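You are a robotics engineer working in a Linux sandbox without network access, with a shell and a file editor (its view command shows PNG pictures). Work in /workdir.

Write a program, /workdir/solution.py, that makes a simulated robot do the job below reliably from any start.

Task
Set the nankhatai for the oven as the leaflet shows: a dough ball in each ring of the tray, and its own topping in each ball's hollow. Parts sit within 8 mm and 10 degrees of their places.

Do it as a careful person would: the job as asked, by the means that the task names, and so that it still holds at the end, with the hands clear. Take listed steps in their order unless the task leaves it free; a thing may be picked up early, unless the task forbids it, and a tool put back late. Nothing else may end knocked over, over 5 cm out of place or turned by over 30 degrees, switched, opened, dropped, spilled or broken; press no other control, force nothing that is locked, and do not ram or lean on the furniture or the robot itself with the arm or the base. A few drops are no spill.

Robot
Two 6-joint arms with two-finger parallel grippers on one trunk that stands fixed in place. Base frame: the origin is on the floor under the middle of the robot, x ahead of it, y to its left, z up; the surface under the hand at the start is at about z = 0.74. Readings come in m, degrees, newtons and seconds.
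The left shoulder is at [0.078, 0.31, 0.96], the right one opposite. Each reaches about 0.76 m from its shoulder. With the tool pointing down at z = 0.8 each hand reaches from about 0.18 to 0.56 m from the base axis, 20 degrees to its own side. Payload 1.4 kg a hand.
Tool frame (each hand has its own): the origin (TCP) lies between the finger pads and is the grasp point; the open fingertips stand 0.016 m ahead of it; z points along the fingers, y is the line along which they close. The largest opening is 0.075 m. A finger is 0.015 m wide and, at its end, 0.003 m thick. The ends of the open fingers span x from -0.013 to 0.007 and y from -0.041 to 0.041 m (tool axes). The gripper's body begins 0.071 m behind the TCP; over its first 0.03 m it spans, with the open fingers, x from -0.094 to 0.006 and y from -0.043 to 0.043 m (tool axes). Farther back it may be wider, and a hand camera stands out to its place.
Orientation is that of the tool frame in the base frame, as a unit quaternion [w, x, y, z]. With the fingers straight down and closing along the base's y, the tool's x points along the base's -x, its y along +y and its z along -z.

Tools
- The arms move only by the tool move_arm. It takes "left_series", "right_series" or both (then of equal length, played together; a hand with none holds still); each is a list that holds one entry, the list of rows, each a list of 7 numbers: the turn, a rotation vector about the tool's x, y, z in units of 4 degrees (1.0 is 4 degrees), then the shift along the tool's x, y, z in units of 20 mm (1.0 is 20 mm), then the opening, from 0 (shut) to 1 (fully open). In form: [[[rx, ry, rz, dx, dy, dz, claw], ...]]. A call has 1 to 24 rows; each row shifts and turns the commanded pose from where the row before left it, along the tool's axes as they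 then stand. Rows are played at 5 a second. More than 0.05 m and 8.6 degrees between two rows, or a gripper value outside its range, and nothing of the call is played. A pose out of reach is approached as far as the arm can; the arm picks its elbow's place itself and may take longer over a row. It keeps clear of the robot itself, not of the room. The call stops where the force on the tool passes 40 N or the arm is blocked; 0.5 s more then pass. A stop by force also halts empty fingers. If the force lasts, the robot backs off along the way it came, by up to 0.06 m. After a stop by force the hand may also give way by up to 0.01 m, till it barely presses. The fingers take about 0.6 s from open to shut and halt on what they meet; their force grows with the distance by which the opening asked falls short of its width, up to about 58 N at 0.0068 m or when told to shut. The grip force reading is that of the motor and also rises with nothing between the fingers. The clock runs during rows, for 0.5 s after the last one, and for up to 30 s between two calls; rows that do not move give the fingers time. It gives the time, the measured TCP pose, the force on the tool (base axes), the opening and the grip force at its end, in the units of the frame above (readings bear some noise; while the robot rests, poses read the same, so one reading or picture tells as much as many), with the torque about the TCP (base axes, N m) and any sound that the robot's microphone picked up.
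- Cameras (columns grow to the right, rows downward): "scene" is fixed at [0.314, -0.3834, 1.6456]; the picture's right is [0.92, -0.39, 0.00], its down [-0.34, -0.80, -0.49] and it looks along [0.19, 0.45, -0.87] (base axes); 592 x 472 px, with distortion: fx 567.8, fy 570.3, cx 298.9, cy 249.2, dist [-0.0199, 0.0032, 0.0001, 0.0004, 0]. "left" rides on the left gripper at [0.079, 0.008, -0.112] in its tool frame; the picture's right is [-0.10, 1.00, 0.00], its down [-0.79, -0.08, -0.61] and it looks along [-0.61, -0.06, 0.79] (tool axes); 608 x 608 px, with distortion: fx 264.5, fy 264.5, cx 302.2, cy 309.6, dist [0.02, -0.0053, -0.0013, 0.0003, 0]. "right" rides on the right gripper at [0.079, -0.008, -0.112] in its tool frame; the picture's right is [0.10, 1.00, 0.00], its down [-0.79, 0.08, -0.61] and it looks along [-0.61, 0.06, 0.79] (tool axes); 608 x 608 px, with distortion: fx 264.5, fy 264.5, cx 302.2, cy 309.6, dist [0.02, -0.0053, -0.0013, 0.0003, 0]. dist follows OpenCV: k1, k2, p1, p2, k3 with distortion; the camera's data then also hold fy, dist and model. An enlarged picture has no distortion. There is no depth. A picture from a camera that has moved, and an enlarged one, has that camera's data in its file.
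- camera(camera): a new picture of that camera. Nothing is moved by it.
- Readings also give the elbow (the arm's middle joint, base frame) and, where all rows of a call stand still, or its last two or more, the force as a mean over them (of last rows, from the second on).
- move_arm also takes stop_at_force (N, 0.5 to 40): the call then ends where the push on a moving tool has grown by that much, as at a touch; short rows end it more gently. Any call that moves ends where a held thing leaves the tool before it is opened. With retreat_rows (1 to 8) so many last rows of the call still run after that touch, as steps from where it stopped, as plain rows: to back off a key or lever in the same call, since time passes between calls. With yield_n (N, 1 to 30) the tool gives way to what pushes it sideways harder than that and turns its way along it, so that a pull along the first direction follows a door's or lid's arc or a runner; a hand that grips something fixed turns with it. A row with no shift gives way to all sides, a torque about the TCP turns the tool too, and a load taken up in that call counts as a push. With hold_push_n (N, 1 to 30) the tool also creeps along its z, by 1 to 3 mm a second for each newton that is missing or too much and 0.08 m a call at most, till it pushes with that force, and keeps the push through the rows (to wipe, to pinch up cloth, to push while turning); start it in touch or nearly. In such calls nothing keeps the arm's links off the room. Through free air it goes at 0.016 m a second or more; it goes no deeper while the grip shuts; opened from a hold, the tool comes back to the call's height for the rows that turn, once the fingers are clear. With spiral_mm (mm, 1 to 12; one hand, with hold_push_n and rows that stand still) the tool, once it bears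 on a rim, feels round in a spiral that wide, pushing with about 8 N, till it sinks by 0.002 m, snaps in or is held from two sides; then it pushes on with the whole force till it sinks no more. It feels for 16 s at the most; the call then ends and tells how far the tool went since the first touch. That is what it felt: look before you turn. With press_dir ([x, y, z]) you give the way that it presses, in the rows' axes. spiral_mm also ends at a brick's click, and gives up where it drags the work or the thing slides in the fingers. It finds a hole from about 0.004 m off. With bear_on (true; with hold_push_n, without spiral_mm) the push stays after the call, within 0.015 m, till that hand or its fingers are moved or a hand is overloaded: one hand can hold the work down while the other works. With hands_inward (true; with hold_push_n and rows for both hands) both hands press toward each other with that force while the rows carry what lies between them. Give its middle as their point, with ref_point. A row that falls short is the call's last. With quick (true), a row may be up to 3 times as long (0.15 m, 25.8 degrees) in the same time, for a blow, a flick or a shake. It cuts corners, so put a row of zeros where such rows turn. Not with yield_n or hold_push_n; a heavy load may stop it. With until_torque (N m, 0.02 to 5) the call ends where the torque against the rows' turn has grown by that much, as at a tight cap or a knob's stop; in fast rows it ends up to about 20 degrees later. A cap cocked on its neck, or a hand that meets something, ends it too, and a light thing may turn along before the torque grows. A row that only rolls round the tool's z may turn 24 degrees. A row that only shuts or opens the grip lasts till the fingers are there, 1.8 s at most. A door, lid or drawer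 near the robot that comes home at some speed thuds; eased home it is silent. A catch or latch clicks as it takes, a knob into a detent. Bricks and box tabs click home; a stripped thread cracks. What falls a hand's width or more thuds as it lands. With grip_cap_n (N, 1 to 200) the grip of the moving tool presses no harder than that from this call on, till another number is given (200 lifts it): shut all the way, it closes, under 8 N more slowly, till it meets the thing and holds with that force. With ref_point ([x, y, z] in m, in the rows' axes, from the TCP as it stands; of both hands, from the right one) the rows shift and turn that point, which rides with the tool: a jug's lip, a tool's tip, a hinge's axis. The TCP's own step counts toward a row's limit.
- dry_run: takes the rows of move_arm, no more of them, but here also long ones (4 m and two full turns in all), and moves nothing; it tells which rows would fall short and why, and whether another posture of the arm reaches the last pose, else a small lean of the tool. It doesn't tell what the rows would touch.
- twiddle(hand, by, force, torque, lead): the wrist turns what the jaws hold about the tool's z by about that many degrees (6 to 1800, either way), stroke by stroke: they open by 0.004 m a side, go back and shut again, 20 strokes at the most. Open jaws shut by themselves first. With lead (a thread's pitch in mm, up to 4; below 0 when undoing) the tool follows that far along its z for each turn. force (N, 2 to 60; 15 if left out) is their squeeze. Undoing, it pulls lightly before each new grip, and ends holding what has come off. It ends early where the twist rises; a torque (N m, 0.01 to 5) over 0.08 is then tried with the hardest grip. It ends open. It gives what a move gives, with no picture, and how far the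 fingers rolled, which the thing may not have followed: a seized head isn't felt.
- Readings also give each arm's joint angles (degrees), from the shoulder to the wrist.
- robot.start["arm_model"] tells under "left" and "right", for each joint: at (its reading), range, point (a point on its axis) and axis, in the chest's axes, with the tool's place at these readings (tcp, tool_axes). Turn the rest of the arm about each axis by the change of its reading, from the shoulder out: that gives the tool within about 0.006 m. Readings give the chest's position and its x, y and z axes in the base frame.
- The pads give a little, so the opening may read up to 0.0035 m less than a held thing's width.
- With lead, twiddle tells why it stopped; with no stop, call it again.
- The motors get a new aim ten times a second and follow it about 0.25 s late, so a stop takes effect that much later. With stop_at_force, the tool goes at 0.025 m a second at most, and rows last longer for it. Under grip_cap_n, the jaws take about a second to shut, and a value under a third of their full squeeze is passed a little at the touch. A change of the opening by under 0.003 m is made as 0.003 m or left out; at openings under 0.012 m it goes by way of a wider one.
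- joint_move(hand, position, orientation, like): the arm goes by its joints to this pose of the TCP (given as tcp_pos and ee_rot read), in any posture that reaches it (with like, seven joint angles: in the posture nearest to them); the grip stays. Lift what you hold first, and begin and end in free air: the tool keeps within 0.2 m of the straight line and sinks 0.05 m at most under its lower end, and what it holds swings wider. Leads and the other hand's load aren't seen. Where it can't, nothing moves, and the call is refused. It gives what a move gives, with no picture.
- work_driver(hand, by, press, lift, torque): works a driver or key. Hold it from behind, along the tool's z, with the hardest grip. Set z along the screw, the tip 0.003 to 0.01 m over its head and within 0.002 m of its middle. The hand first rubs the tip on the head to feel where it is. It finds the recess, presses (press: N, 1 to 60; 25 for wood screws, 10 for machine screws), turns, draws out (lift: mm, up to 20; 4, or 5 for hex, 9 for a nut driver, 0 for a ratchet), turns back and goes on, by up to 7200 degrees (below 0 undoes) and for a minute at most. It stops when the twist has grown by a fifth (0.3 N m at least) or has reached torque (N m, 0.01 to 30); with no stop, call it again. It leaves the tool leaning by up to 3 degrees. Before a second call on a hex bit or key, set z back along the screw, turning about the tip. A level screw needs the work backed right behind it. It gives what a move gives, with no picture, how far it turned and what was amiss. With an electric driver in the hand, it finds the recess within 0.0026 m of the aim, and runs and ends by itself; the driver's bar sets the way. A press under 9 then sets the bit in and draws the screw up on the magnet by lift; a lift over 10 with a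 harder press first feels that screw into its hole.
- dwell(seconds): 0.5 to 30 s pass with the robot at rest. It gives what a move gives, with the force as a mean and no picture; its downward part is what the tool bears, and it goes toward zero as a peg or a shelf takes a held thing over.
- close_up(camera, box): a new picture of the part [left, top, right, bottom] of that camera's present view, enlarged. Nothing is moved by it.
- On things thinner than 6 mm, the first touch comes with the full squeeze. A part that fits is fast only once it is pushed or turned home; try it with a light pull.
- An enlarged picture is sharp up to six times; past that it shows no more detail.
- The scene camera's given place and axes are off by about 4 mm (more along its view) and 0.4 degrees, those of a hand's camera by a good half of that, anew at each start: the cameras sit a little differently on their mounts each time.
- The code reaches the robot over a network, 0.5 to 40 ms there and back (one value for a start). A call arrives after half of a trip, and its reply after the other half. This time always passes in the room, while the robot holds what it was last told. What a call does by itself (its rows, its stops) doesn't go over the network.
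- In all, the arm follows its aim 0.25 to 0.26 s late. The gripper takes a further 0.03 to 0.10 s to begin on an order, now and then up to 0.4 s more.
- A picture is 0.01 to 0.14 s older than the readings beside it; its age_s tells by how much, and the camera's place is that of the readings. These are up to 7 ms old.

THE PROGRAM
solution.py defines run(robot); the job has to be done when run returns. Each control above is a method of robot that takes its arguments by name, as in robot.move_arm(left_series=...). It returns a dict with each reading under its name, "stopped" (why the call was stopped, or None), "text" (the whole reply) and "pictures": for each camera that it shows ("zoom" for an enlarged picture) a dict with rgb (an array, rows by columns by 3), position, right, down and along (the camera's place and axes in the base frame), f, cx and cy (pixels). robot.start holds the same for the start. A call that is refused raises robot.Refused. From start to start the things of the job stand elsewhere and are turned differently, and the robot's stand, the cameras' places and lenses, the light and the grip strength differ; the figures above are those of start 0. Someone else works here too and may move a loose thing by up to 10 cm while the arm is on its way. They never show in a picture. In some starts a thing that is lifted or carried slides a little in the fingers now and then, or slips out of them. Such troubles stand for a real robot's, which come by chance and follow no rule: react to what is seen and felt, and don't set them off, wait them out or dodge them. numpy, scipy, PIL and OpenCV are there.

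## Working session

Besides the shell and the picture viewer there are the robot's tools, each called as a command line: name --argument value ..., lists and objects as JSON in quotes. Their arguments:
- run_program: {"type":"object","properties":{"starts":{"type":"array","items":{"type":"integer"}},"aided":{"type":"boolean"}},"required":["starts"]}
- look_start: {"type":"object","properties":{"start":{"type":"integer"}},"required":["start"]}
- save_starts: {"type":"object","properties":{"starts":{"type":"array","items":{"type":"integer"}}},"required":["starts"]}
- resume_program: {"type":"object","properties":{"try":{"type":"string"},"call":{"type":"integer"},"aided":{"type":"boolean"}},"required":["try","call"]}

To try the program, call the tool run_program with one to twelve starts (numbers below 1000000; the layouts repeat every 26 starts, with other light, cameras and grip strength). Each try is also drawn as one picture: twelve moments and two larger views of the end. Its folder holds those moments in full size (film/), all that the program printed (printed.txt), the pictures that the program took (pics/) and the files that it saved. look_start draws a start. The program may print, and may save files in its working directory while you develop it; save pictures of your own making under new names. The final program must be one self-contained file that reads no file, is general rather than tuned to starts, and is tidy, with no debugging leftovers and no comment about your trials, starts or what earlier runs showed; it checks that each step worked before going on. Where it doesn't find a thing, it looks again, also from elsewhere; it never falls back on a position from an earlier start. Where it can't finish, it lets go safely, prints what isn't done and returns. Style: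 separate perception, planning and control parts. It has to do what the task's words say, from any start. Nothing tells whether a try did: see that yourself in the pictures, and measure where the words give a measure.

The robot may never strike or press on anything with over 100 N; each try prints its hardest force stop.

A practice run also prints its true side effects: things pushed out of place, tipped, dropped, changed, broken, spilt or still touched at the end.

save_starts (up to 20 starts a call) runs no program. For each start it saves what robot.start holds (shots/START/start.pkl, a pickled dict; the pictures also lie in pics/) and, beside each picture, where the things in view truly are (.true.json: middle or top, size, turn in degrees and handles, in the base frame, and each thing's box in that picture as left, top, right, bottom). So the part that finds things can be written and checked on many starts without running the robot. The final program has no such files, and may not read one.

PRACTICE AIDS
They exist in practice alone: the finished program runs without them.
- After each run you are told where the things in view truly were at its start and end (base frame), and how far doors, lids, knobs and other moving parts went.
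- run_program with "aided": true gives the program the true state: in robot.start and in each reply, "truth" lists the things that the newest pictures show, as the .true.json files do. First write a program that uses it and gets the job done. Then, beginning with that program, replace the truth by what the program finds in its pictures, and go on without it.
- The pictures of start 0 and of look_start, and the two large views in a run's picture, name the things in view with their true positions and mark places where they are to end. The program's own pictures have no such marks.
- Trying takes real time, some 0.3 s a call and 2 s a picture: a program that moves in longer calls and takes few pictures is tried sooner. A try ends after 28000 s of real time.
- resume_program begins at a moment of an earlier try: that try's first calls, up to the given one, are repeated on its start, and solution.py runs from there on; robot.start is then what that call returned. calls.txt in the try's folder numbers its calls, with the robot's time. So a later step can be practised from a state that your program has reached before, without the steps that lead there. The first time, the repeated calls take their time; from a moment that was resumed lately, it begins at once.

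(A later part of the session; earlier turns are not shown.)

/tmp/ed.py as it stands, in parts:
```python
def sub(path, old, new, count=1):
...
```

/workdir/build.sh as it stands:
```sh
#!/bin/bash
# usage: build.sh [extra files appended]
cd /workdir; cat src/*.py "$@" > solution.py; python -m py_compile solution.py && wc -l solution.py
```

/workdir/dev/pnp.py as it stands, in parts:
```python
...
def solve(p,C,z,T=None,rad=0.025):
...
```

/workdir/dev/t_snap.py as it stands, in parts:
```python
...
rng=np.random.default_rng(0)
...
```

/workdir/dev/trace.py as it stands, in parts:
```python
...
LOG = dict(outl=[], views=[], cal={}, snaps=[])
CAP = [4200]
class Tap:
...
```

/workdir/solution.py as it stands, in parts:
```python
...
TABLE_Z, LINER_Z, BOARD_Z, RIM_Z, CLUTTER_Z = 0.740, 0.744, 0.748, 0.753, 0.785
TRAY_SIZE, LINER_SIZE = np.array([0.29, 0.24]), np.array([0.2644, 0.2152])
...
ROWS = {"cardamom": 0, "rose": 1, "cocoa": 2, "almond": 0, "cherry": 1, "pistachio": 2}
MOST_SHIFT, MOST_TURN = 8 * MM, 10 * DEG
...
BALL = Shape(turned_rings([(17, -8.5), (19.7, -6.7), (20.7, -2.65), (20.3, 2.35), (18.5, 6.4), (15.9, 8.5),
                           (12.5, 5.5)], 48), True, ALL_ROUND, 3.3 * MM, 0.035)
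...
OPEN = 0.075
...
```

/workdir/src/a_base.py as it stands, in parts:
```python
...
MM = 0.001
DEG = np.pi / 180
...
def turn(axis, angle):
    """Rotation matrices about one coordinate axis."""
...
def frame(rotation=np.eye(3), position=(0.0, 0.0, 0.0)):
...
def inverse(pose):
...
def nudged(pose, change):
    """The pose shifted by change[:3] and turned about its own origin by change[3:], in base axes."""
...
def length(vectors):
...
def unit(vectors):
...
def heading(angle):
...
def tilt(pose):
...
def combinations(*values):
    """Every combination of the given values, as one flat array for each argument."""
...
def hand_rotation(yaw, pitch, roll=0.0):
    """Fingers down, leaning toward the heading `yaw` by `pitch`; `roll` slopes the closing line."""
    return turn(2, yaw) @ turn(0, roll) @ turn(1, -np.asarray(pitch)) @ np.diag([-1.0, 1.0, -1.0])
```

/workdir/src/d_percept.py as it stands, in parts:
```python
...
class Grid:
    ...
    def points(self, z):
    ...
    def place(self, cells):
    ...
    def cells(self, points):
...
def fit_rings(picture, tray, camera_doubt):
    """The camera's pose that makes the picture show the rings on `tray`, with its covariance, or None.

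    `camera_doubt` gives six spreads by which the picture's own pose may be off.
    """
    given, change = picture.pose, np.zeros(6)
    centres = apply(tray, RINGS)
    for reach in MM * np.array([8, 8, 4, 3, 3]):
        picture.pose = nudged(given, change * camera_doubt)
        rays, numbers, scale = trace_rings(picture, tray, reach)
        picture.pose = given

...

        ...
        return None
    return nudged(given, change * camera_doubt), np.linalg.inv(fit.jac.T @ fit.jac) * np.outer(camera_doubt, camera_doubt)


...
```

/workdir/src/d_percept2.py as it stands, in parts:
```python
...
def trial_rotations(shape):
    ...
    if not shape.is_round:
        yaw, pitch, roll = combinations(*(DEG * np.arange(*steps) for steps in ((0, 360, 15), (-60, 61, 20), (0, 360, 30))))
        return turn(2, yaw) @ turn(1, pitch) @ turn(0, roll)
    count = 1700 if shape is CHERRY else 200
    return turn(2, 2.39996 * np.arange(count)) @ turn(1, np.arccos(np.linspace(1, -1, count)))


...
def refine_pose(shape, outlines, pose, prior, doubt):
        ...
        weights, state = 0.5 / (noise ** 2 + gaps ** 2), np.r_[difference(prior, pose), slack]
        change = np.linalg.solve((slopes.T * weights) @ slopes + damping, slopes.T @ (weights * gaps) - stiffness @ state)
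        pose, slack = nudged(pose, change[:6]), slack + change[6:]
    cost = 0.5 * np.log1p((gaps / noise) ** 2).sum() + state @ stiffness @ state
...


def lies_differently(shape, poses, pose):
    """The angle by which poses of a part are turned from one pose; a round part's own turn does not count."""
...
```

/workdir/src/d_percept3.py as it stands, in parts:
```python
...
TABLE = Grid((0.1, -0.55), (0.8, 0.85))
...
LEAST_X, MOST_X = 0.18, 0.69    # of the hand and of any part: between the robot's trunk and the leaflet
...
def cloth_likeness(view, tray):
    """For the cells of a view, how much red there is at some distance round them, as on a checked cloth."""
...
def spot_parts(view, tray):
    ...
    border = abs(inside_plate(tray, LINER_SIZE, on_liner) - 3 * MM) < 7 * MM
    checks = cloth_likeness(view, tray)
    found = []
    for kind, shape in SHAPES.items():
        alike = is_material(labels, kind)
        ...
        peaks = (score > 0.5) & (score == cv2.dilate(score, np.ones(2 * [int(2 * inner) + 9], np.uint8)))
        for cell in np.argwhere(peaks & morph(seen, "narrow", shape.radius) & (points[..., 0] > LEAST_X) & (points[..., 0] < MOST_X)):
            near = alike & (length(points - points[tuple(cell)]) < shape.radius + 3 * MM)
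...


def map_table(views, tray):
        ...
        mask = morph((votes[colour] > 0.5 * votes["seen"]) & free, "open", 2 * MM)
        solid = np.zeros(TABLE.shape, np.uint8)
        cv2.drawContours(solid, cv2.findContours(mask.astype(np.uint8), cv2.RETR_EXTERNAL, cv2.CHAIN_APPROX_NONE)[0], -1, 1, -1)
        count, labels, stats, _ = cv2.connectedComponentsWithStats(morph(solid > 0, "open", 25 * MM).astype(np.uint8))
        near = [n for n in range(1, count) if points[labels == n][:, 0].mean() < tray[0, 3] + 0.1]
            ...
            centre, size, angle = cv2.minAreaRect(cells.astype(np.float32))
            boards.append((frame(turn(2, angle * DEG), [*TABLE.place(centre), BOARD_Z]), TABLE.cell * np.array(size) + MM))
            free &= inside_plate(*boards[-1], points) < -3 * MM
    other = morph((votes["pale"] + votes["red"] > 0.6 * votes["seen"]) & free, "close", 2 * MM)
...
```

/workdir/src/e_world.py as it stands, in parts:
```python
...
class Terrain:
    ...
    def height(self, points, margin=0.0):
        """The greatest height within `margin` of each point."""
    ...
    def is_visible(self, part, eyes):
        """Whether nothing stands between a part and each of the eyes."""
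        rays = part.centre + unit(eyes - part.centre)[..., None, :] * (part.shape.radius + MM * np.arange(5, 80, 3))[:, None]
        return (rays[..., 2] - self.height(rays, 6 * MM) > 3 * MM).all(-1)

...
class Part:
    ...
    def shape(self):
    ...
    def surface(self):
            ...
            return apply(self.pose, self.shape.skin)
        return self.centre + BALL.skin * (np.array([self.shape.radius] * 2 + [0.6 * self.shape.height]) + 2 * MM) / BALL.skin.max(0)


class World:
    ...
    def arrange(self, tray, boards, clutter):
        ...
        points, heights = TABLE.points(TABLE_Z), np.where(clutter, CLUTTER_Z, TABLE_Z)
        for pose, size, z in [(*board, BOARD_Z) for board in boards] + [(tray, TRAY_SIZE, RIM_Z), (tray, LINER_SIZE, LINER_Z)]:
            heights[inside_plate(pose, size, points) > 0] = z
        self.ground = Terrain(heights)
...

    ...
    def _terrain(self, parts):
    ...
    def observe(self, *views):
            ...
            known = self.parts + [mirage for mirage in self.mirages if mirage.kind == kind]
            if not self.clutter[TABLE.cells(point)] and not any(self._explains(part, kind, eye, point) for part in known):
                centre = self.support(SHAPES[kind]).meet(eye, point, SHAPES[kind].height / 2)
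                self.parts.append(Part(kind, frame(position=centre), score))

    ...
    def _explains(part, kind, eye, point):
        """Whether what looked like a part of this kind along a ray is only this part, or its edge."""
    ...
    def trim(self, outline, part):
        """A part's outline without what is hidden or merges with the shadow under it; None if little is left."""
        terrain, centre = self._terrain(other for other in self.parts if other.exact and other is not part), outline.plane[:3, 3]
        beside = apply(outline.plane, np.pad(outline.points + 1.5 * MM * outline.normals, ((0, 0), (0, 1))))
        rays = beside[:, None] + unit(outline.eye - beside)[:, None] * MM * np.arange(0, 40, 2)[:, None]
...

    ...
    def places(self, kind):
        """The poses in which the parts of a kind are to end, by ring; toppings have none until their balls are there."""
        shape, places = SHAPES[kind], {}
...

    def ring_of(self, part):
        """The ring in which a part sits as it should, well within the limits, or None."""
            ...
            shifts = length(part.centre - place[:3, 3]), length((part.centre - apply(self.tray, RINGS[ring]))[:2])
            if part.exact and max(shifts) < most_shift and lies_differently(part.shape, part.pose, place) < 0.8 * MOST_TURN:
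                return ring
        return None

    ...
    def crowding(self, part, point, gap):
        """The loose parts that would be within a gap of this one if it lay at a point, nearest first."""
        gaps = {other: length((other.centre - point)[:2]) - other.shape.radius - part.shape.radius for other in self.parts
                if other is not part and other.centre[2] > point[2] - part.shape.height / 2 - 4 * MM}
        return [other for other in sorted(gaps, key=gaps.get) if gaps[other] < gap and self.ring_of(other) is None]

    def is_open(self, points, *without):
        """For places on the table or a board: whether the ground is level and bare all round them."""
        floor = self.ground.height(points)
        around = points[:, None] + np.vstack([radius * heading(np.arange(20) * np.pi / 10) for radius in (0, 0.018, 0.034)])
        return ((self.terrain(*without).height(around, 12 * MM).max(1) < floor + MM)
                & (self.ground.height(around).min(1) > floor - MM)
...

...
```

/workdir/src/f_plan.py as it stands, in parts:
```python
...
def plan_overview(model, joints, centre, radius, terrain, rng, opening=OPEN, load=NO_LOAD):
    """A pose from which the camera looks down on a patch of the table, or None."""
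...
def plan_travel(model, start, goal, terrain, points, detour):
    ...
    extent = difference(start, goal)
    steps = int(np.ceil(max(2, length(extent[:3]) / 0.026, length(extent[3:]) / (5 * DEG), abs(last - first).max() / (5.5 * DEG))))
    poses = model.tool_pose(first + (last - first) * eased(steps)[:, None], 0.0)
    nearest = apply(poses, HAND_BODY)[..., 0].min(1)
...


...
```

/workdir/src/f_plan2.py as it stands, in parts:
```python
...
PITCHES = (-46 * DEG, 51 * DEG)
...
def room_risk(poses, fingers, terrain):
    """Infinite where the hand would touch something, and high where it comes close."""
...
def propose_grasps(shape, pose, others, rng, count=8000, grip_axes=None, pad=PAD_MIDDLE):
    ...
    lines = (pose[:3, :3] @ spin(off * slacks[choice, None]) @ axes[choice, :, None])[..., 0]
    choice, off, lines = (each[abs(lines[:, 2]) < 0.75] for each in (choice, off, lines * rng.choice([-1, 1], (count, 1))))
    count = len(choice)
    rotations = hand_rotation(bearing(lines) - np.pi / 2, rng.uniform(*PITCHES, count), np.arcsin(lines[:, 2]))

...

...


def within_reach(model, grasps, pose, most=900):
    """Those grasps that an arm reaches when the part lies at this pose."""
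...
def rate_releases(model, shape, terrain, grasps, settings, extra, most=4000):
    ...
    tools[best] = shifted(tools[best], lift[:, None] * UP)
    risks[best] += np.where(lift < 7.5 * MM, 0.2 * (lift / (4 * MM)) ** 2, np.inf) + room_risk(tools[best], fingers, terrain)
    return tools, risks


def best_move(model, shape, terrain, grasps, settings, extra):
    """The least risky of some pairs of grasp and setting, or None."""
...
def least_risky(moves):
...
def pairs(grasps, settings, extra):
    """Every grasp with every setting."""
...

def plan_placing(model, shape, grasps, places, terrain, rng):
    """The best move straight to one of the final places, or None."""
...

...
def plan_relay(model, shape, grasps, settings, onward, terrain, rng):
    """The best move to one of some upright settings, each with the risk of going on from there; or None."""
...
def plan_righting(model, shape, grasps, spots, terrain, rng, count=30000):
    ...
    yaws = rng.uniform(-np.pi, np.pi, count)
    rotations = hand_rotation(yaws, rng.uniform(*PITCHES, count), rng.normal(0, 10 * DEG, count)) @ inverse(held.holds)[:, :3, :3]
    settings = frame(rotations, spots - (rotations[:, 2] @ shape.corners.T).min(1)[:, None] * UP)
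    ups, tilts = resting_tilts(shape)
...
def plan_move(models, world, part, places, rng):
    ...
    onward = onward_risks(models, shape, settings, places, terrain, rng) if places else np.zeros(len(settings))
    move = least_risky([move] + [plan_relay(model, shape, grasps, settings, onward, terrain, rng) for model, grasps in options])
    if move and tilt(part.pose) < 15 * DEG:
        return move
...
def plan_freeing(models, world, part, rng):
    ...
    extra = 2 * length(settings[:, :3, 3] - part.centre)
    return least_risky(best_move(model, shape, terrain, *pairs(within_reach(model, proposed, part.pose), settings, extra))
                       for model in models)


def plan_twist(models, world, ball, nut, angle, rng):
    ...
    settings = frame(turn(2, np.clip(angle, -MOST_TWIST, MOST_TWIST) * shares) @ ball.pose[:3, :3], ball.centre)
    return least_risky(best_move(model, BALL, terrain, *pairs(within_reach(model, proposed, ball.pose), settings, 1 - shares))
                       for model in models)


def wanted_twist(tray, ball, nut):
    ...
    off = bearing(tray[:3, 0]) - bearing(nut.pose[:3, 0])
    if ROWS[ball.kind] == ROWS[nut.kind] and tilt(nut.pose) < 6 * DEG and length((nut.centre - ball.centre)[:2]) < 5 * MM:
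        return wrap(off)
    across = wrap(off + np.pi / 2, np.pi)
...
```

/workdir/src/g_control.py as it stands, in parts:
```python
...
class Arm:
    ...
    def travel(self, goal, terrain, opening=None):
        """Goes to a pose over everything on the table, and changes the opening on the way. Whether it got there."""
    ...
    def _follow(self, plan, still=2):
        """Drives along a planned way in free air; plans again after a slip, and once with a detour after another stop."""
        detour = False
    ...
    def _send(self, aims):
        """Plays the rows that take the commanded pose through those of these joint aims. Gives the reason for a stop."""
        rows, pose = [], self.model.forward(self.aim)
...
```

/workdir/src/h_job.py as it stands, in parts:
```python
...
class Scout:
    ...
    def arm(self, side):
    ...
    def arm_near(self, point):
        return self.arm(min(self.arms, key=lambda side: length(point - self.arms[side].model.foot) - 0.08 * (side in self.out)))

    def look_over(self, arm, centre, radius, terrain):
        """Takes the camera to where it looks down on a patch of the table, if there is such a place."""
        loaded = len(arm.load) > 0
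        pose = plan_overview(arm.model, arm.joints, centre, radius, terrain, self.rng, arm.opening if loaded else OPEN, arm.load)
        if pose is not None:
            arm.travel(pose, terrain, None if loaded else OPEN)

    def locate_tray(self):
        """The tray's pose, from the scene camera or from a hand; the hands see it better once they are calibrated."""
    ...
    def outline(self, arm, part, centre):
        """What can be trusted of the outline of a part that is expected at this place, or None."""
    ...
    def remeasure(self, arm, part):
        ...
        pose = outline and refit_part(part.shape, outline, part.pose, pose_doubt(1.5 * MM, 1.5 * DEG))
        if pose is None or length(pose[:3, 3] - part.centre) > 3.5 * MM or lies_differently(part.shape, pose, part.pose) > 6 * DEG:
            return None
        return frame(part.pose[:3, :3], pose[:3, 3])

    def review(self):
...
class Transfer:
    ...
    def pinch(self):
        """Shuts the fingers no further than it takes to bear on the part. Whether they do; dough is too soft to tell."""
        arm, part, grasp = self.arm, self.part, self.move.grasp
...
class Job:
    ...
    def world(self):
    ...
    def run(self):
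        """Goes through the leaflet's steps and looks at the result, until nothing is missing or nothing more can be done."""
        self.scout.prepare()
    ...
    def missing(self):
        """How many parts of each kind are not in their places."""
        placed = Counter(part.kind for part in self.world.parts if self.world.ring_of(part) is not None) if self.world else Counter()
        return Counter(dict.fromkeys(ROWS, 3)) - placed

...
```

```bash
cd /workdir && python - <<'EOF'
exec(open('/tmp/ed.py').read())
sub('src/d_percept.py','''    return nudged(given, change * camera_doubt), np.linalg.inv(fit.jac.T @ fit.jac) * np.outer(camera_doubt, camera_doubt)
''','''    covariance = np.linalg.inv(fit.jac.T @ fit.jac) * np.outer(camera_doubt, camera_doubt)
    return nudged(given, change * camera_doubt), covariance
''')
p='src/d_percept2.py'
sub(p,'''        yaw, pitch, roll = combinations(*(DEG * np.arange(*steps) for steps in ((0, 360, 15), (-60, 61, 20), (0, 360, 30))))
        return turn(2, yaw) @ turn(1, pitch) @ turn(0, roll)
''','''        yaw, pitch, roll = combinations(np.arange(0, 360, 15), np.arange(-60, 61, 20), np.arange(0, 360, 30))
        return turn(2, DEG * yaw) @ turn(1, DEG * pitch) @ turn(0, DEG * roll)
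''')
sub(p,'''        change = np.linalg.solve((slopes.T * weights) @ slopes + damping, slopes.T @ (weights * gaps) - stiffness @ state)
''','''        pull = slopes.T @ (weights * gaps) - stiffness @ state
        change = np.linalg.solve((slopes.T * weights) @ slopes + damping, pull)
''')
p='src/d_percept3.py'
sub(p,'''    checks = cloth_likeness(view, tray)
''','''    checks = cloth_likeness(view, tray)
    in_range = (points[..., 0] > LEAST_X) & (points[..., 0] < MOST_X)
''')
sub(p," & (points[..., 0] > LEAST_X) & (points[..., 0] < MOST_X)):"," & in_range):")
sub(p,'''        solid = np.zeros(TABLE.shape, np.uint8)
        cv2.drawContours(solid, cv2.findContours(mask.astype(np.uint8), cv2.RETR_EXTERNAL, cv2.CHAIN_APPROX_NONE)[0], -1, 1, -1)
''','''        contours, _ = cv2.findContours(mask.astype(np.uint8), cv2.RETR_EXTERNAL, cv2.CHAIN_APPROX_NONE)
        solid = np.zeros(TABLE.shape, np.uint8)
        cv2.drawContours(solid, contours, -1, 1, -1)
''')
sub(p,'''            boards.append((frame(turn(2, angle * DEG), [*TABLE.place(centre), BOARD_Z]), TABLE.cell * np.array(size) + MM))
''','''            pose = frame(turn(2, angle * DEG), [*TABLE.place(centre), BOARD_Z])
            boards.append((pose, TABLE.cell * np.array(size) + MM))
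''')
p='src/e_world.py'
sub(p,'''        rays = part.centre + unit(eyes - part.centre)[..., None, :] * (part.shape.radius + MM * np.arange(5, 80, 3))[:, None]
''','''        distances = part.shape.radius + MM * np.arange(5, 80, 3)
        rays = part.centre + unit(eyes - part.centre)[..., None, :] * distances[:, None]
''')
sub(p,'''        return self.centre + BALL.skin * (np.array([self.shape.radius] * 2 + [0.6 * self.shape.height]) + 2 * MM) / BALL.skin.max(0)
''','''        bounds = np.array([self.shape.radius, self.shape.radius, 0.6 * self.shape.height]) + 2 * MM
        return self.centre + BALL.skin * bounds / BALL.skin.max(0)
''')
sub(p,'''        for pose, size, z in [(*board, BOARD_Z) for board in boards] + [(tray, TRAY_SIZE, RIM_Z), (tray, LINER_SIZE, LINER_Z)]:
''','''        plates = [(*board, BOARD_Z) for board in boards] + [(tray, TRAY_SIZE, RIM_Z), (tray, LINER_SIZE, LINER_Z)]
        for pose, size, z in plates:
''')
sub(p,'''            if not self.clutter[TABLE.cells(point)] and not any(self._explains(part, kind, eye, point) for part in known):
''','''            if not (self.clutter[TABLE.cells(point)] or any(self._explains(part, kind, eye, point) for part in known)):
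''')
sub(p,'''        terrain, centre = self._terrain(other for other in self.parts if other.exact and other is not part), outline.plane[:3, 3]
''','''        terrain = self._terrain(other for other in self.parts if other.exact and other is not part)
        centre = outline.plane[:3, 3]
''')
sub(p,"The poses in which the parts of a kind are to end, by ring; toppings have none until their balls are there.","The final poses of the parts of a kind, by ring; toppings have none until their balls are there.")
sub(p,'''            if part.exact and max(shifts) < most_shift and lies_differently(part.shape, part.pose, place) < 0.8 * MOST_TURN:
''','''            turned = lies_differently(part.shape, part.pose, place)
            if part.exact and max(shifts) < most_shift and turned < 0.8 * MOST_TURN:
''')
sub(p,'''        gaps = {other: length((other.centre - point)[:2]) - other.shape.radius - part.shape.radius for other in self.parts
                if other is not part and other.centre[2] > point[2] - part.shape.height / 2 - 4 * MM}
''','''        lowest = point[2] - part.shape.height / 2 - 4 * MM
        gaps = {other: length((other.centre - point)[:2]) - other.shape.radius - part.shape.radius
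                for other in self.parts if other is not part and other.centre[2] > lowest}
''')
sub(p,'''        floor = self.ground.height(points)
        around = points[:, None] + np.vstack([radius * heading(np.arange(20) * np.pi / 10) for radius in (0, 0.018, 0.034)])
''','''        floor, spokes = self.ground.height(points), heading(np.arange(20) * np.pi / 10)
        around = points[:, None] + np.vstack([radius * spokes for radius in (0, 0.018, 0.034)])
''')
sub('src/f_plan.py','''    steps = int(np.ceil(max(2, length(extent[:3]) / 0.026, length(extent[3:]) / (5 * DEG), abs(last - first).max() / (5.5 * DEG))))
''','''    strides = length(extent[:3]) / 0.026, length(extent[3:]) / (5 * DEG), abs(last - first).max() / (5.5 * DEG)
    steps = int(np.ceil(max(2, *strides)))
''')
p='src/f_plan2.py'
sub(p,'''    choice, off, lines = (each[abs(lines[:, 2]) < 0.75] for each in (choice, off, lines * rng.choice([-1, 1], (count, 1))))
''','''    lines = lines * rng.choice([-1, 1], (count, 1))
    choice, off, lines = (each[abs(lines[:, 2]) < 0.75] for each in (choice, off, lines))
''')
sub(p,'''    risks[best] += np.where(lift < 7.5 * MM, 0.2 * (lift / (4 * MM)) ** 2, np.inf) + room_risk(tools[best], fingers, terrain)
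''','''    risks[best] += np.where(lift < 7.5 * MM, 0.2 * (lift / (4 * MM)) ** 2, np.inf)
    risks[best] += room_risk(tools[best], fingers, terrain)
''')
sub(p,'''    rotations = hand_rotation(yaws, rng.uniform(*PITCHES, count), rng.normal(0, 10 * DEG, count)) @ inverse(held.holds)[:, :3, :3]
''','''    hands = hand_rotation(yaws, rng.uniform(*PITCHES, count), rng.normal(0, 10 * DEG, count))
    rotations = hands @ inverse(held.holds)[:, :3, :3]
''')
sub(p,'''    move = least_risky([move] + [plan_relay(model, shape, grasps, settings, onward, terrain, rng) for model, grasps in options])
''','''    relays = [plan_relay(model, shape, grasps, settings, onward, terrain, rng) for model, grasps in options]
    move = least_risky([move] + relays)
''')
sub(p,'''    return least_risky(best_move(model, shape, terrain, *pairs(within_reach(model, proposed, part.pose), settings, extra))
                       for model in models)
''','''    return best_move_of_any(models, part, terrain, proposed, settings, extra)
''')
sub(p,'''    return least_risky(best_move(model, BALL, terrain, *pairs(within_reach(model, proposed, ball.pose), settings, 1 - shares))
                       for model in models)
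''','''    return best_move_of_any(models, ball, terrain, proposed, settings, 1 - shares)
''')
sub(p,'''def plan_placing(''','''def best_move_of_any(models, part, terrain, grasps, settings, extra):
    """The least risky move of a part by any arm, with any of some grasps, to any of some settings. Or None."""
    choices = [(model, pairs(within_reach(model, grasps, part.pose), settings, extra)) for model in models]
    return least_risky(best_move(model, part.shape, terrain, *choice) for model, choice in choices)


def plan_placing(''')
sub(p,'''    if ROWS[ball.kind] == ROWS[nut.kind] and tilt(nut.pose) < 6 * DEG and length((nut.centre - ball.centre)[:2]) < 5 * MM:
''','''    seated = tilt(nut.pose) < 6 * DEG and length((nut.centre - ball.centre)[:2]) < 5 * MM
    if seated and ROWS[ball.kind] == ROWS[nut.kind]:
''')
p='src/g_control.py'
sub(p,"Drives along a planned way in free air; plans again after a slip, and once with a detour after another stop.","Drives along a planned way in free air; plans again after a slip, and one detour after another stop.")
sub(p,"Plays the rows that take the commanded pose through those of these joint aims. Gives the reason for a stop.","Plays the rows that take the commanded pose through these joint aims. Gives the reason for a stop.")
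p='src/h_job.py'
sub(p,'''        return self.arm(min(self.arms, key=lambda side: length(point - self.arms[side].model.foot) - 0.08 * (side in self.out)))
''','''        ways = {side: length(point - arm.model.foot) - 0.08 * (side in self.out) for side, arm in self.arms.items()}
        return self.arm(min(ways, key=ways.get))
''')
sub(p,'''        loaded = len(arm.load) > 0
        pose = plan_overview(arm.model, arm.joints, centre, radius, terrain, self.rng, arm.opening if loaded else OPEN, arm.load)
        if pose is not None:
            arm.travel(pose, terrain, None if loaded else OPEN)
''','''        loaded = len(arm.load) > 0
        opening = arm.opening if loaded else OPEN
        pose = plan_overview(arm.model, arm.joints, centre, radius, terrain, self.rng, opening, arm.load)
        if pose is not None:
            arm.travel(pose, terrain, None if loaded else OPEN)
''')
sub(p,'''        if pose is None or length(pose[:3, 3] - part.centre) > 3.5 * MM or lies_differently(part.shape, pose, part.pose) > 6 * DEG:
            return None
        return frame(part.pose[:3, :3], pose[:3, 3])
''','''        if pose is None or lies_differently(part.shape, pose, part.pose) > 6 * DEG:
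            return None
        return frame(part.pose[:3, :3], pose[:3, 3]) if length(pose[:3, 3] - part.centre) < 3.5 * MM else None
''')
sub(p,"Shuts the fingers no further than it takes to bear on the part. Whether they do; dough is too soft to tell.","Shuts the fingers just so far that they bear on the part. Whether they do; dough is too soft to tell.")
sub(p,"Goes through the leaflet's steps and looks at the result, until nothing is missing or nothing more can be done.","Goes through the leaflet's steps and looks at the result; again if something is then missing.")
sub(p,'''        placed = Counter(part.kind for part in self.world.parts if self.world.ring_of(part) is not None) if self.world else Counter()
''','''        parts = self.world.parts if self.world else []
        placed = Counter(part.kind for part in parts if self.world.ring_of(part) is not None)
''')
sub('src/a_base.py','''@ np.diag([-1.0, 1.0, -1.0])

''','''@ np.diag([-1.0, 1.0, -1.0])
''')
EOF
./build.sh; awk 'length > 120 {print FILENAME":"FNR": "$0}' src/*.py; grep -n -B3 -A1 '^# =====' solution.py | grep -c .; python - <<'EOF'
import re
s=open('/workdir/solution.py').read()
print([s[:m.start()].count('\n') for m in re.finditer(r'\n{4,}',s)], [l for l in s.split('\n') if l!=l.rstrip()])
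EOF
cd dev; python t_snap.py 030_start53:450-500 030_start71:440-460
```

```text
2188 solution.py
55
[1269] []
030_start53 450 almond [ 627.4 -128.9  746.6] t74 yaw-70 edge -0.9
  move ('right', 'w23.4 gap3.0', 'y20 p26 r7', 'r1.77', None, '[ 510.0 -210.0  754.4] t50 yaw-120', 'risk 3.74') 2.3s
  free None 3.6s
030_start53 493 almond [ 630.3 -133.2  747.6] t70 yaw-53 edge -3.8
  move ('right', 'w23.4 gap4.5', 'y37 p31 r8', 'r1.09', None, '[360.0 -30.0 746.5] t53 yaw-15', 'risk 3.08') 2.3s
  free ('right', 'w19.6 gap6.0', 'y0 p34 r-0', 'r1.58', None, '[ 540.0 -210.0  754.5] t70 yaw-53', 'risk 1.89') 3.5s
030_start71 449 almond [ 329.9 -247.2  744.5] t180 yaw170 edge -98.6
  move ('right', 'w23.4 gap6.0', 'y80 p-37 r-0', 'r0.51', None, '[ 330.0 -120.0  746.5] t98 yaw-169', 'risk 5.47') 1.9s
030_start71 459 almond [ 329.8 -247.3  744.5] t180 yaw171 edge -98.7
  move ('right', 'w23.4 gap9.0', 'y-100 p-28 r0', 'r0.33', None, '[ 330.0 -270.0  746.5] t104 yaw1', 'risk 5.70') 1.5s
```

```bash
cd /workdir && python - <<'EOF'
import glob
for f in sorted(glob.glob('src/*.py')):
    s=open(f).read(); open(f,'w').write(s.rstrip('\n')+'\n')
EOF
sed -i 's/CAP = \[4200\]/CAP = [7000]/' dev/trace.py; ./build.sh dev/trace.py; rm -rf src_bak_021 src_bak_024; cp -r src src_bak_031; df -h /workdir | tail -1; du -sh runs
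```

```text
2342 solution.py
/dev/vda        252G   12G   70G  15% /
9.9G	runs
```

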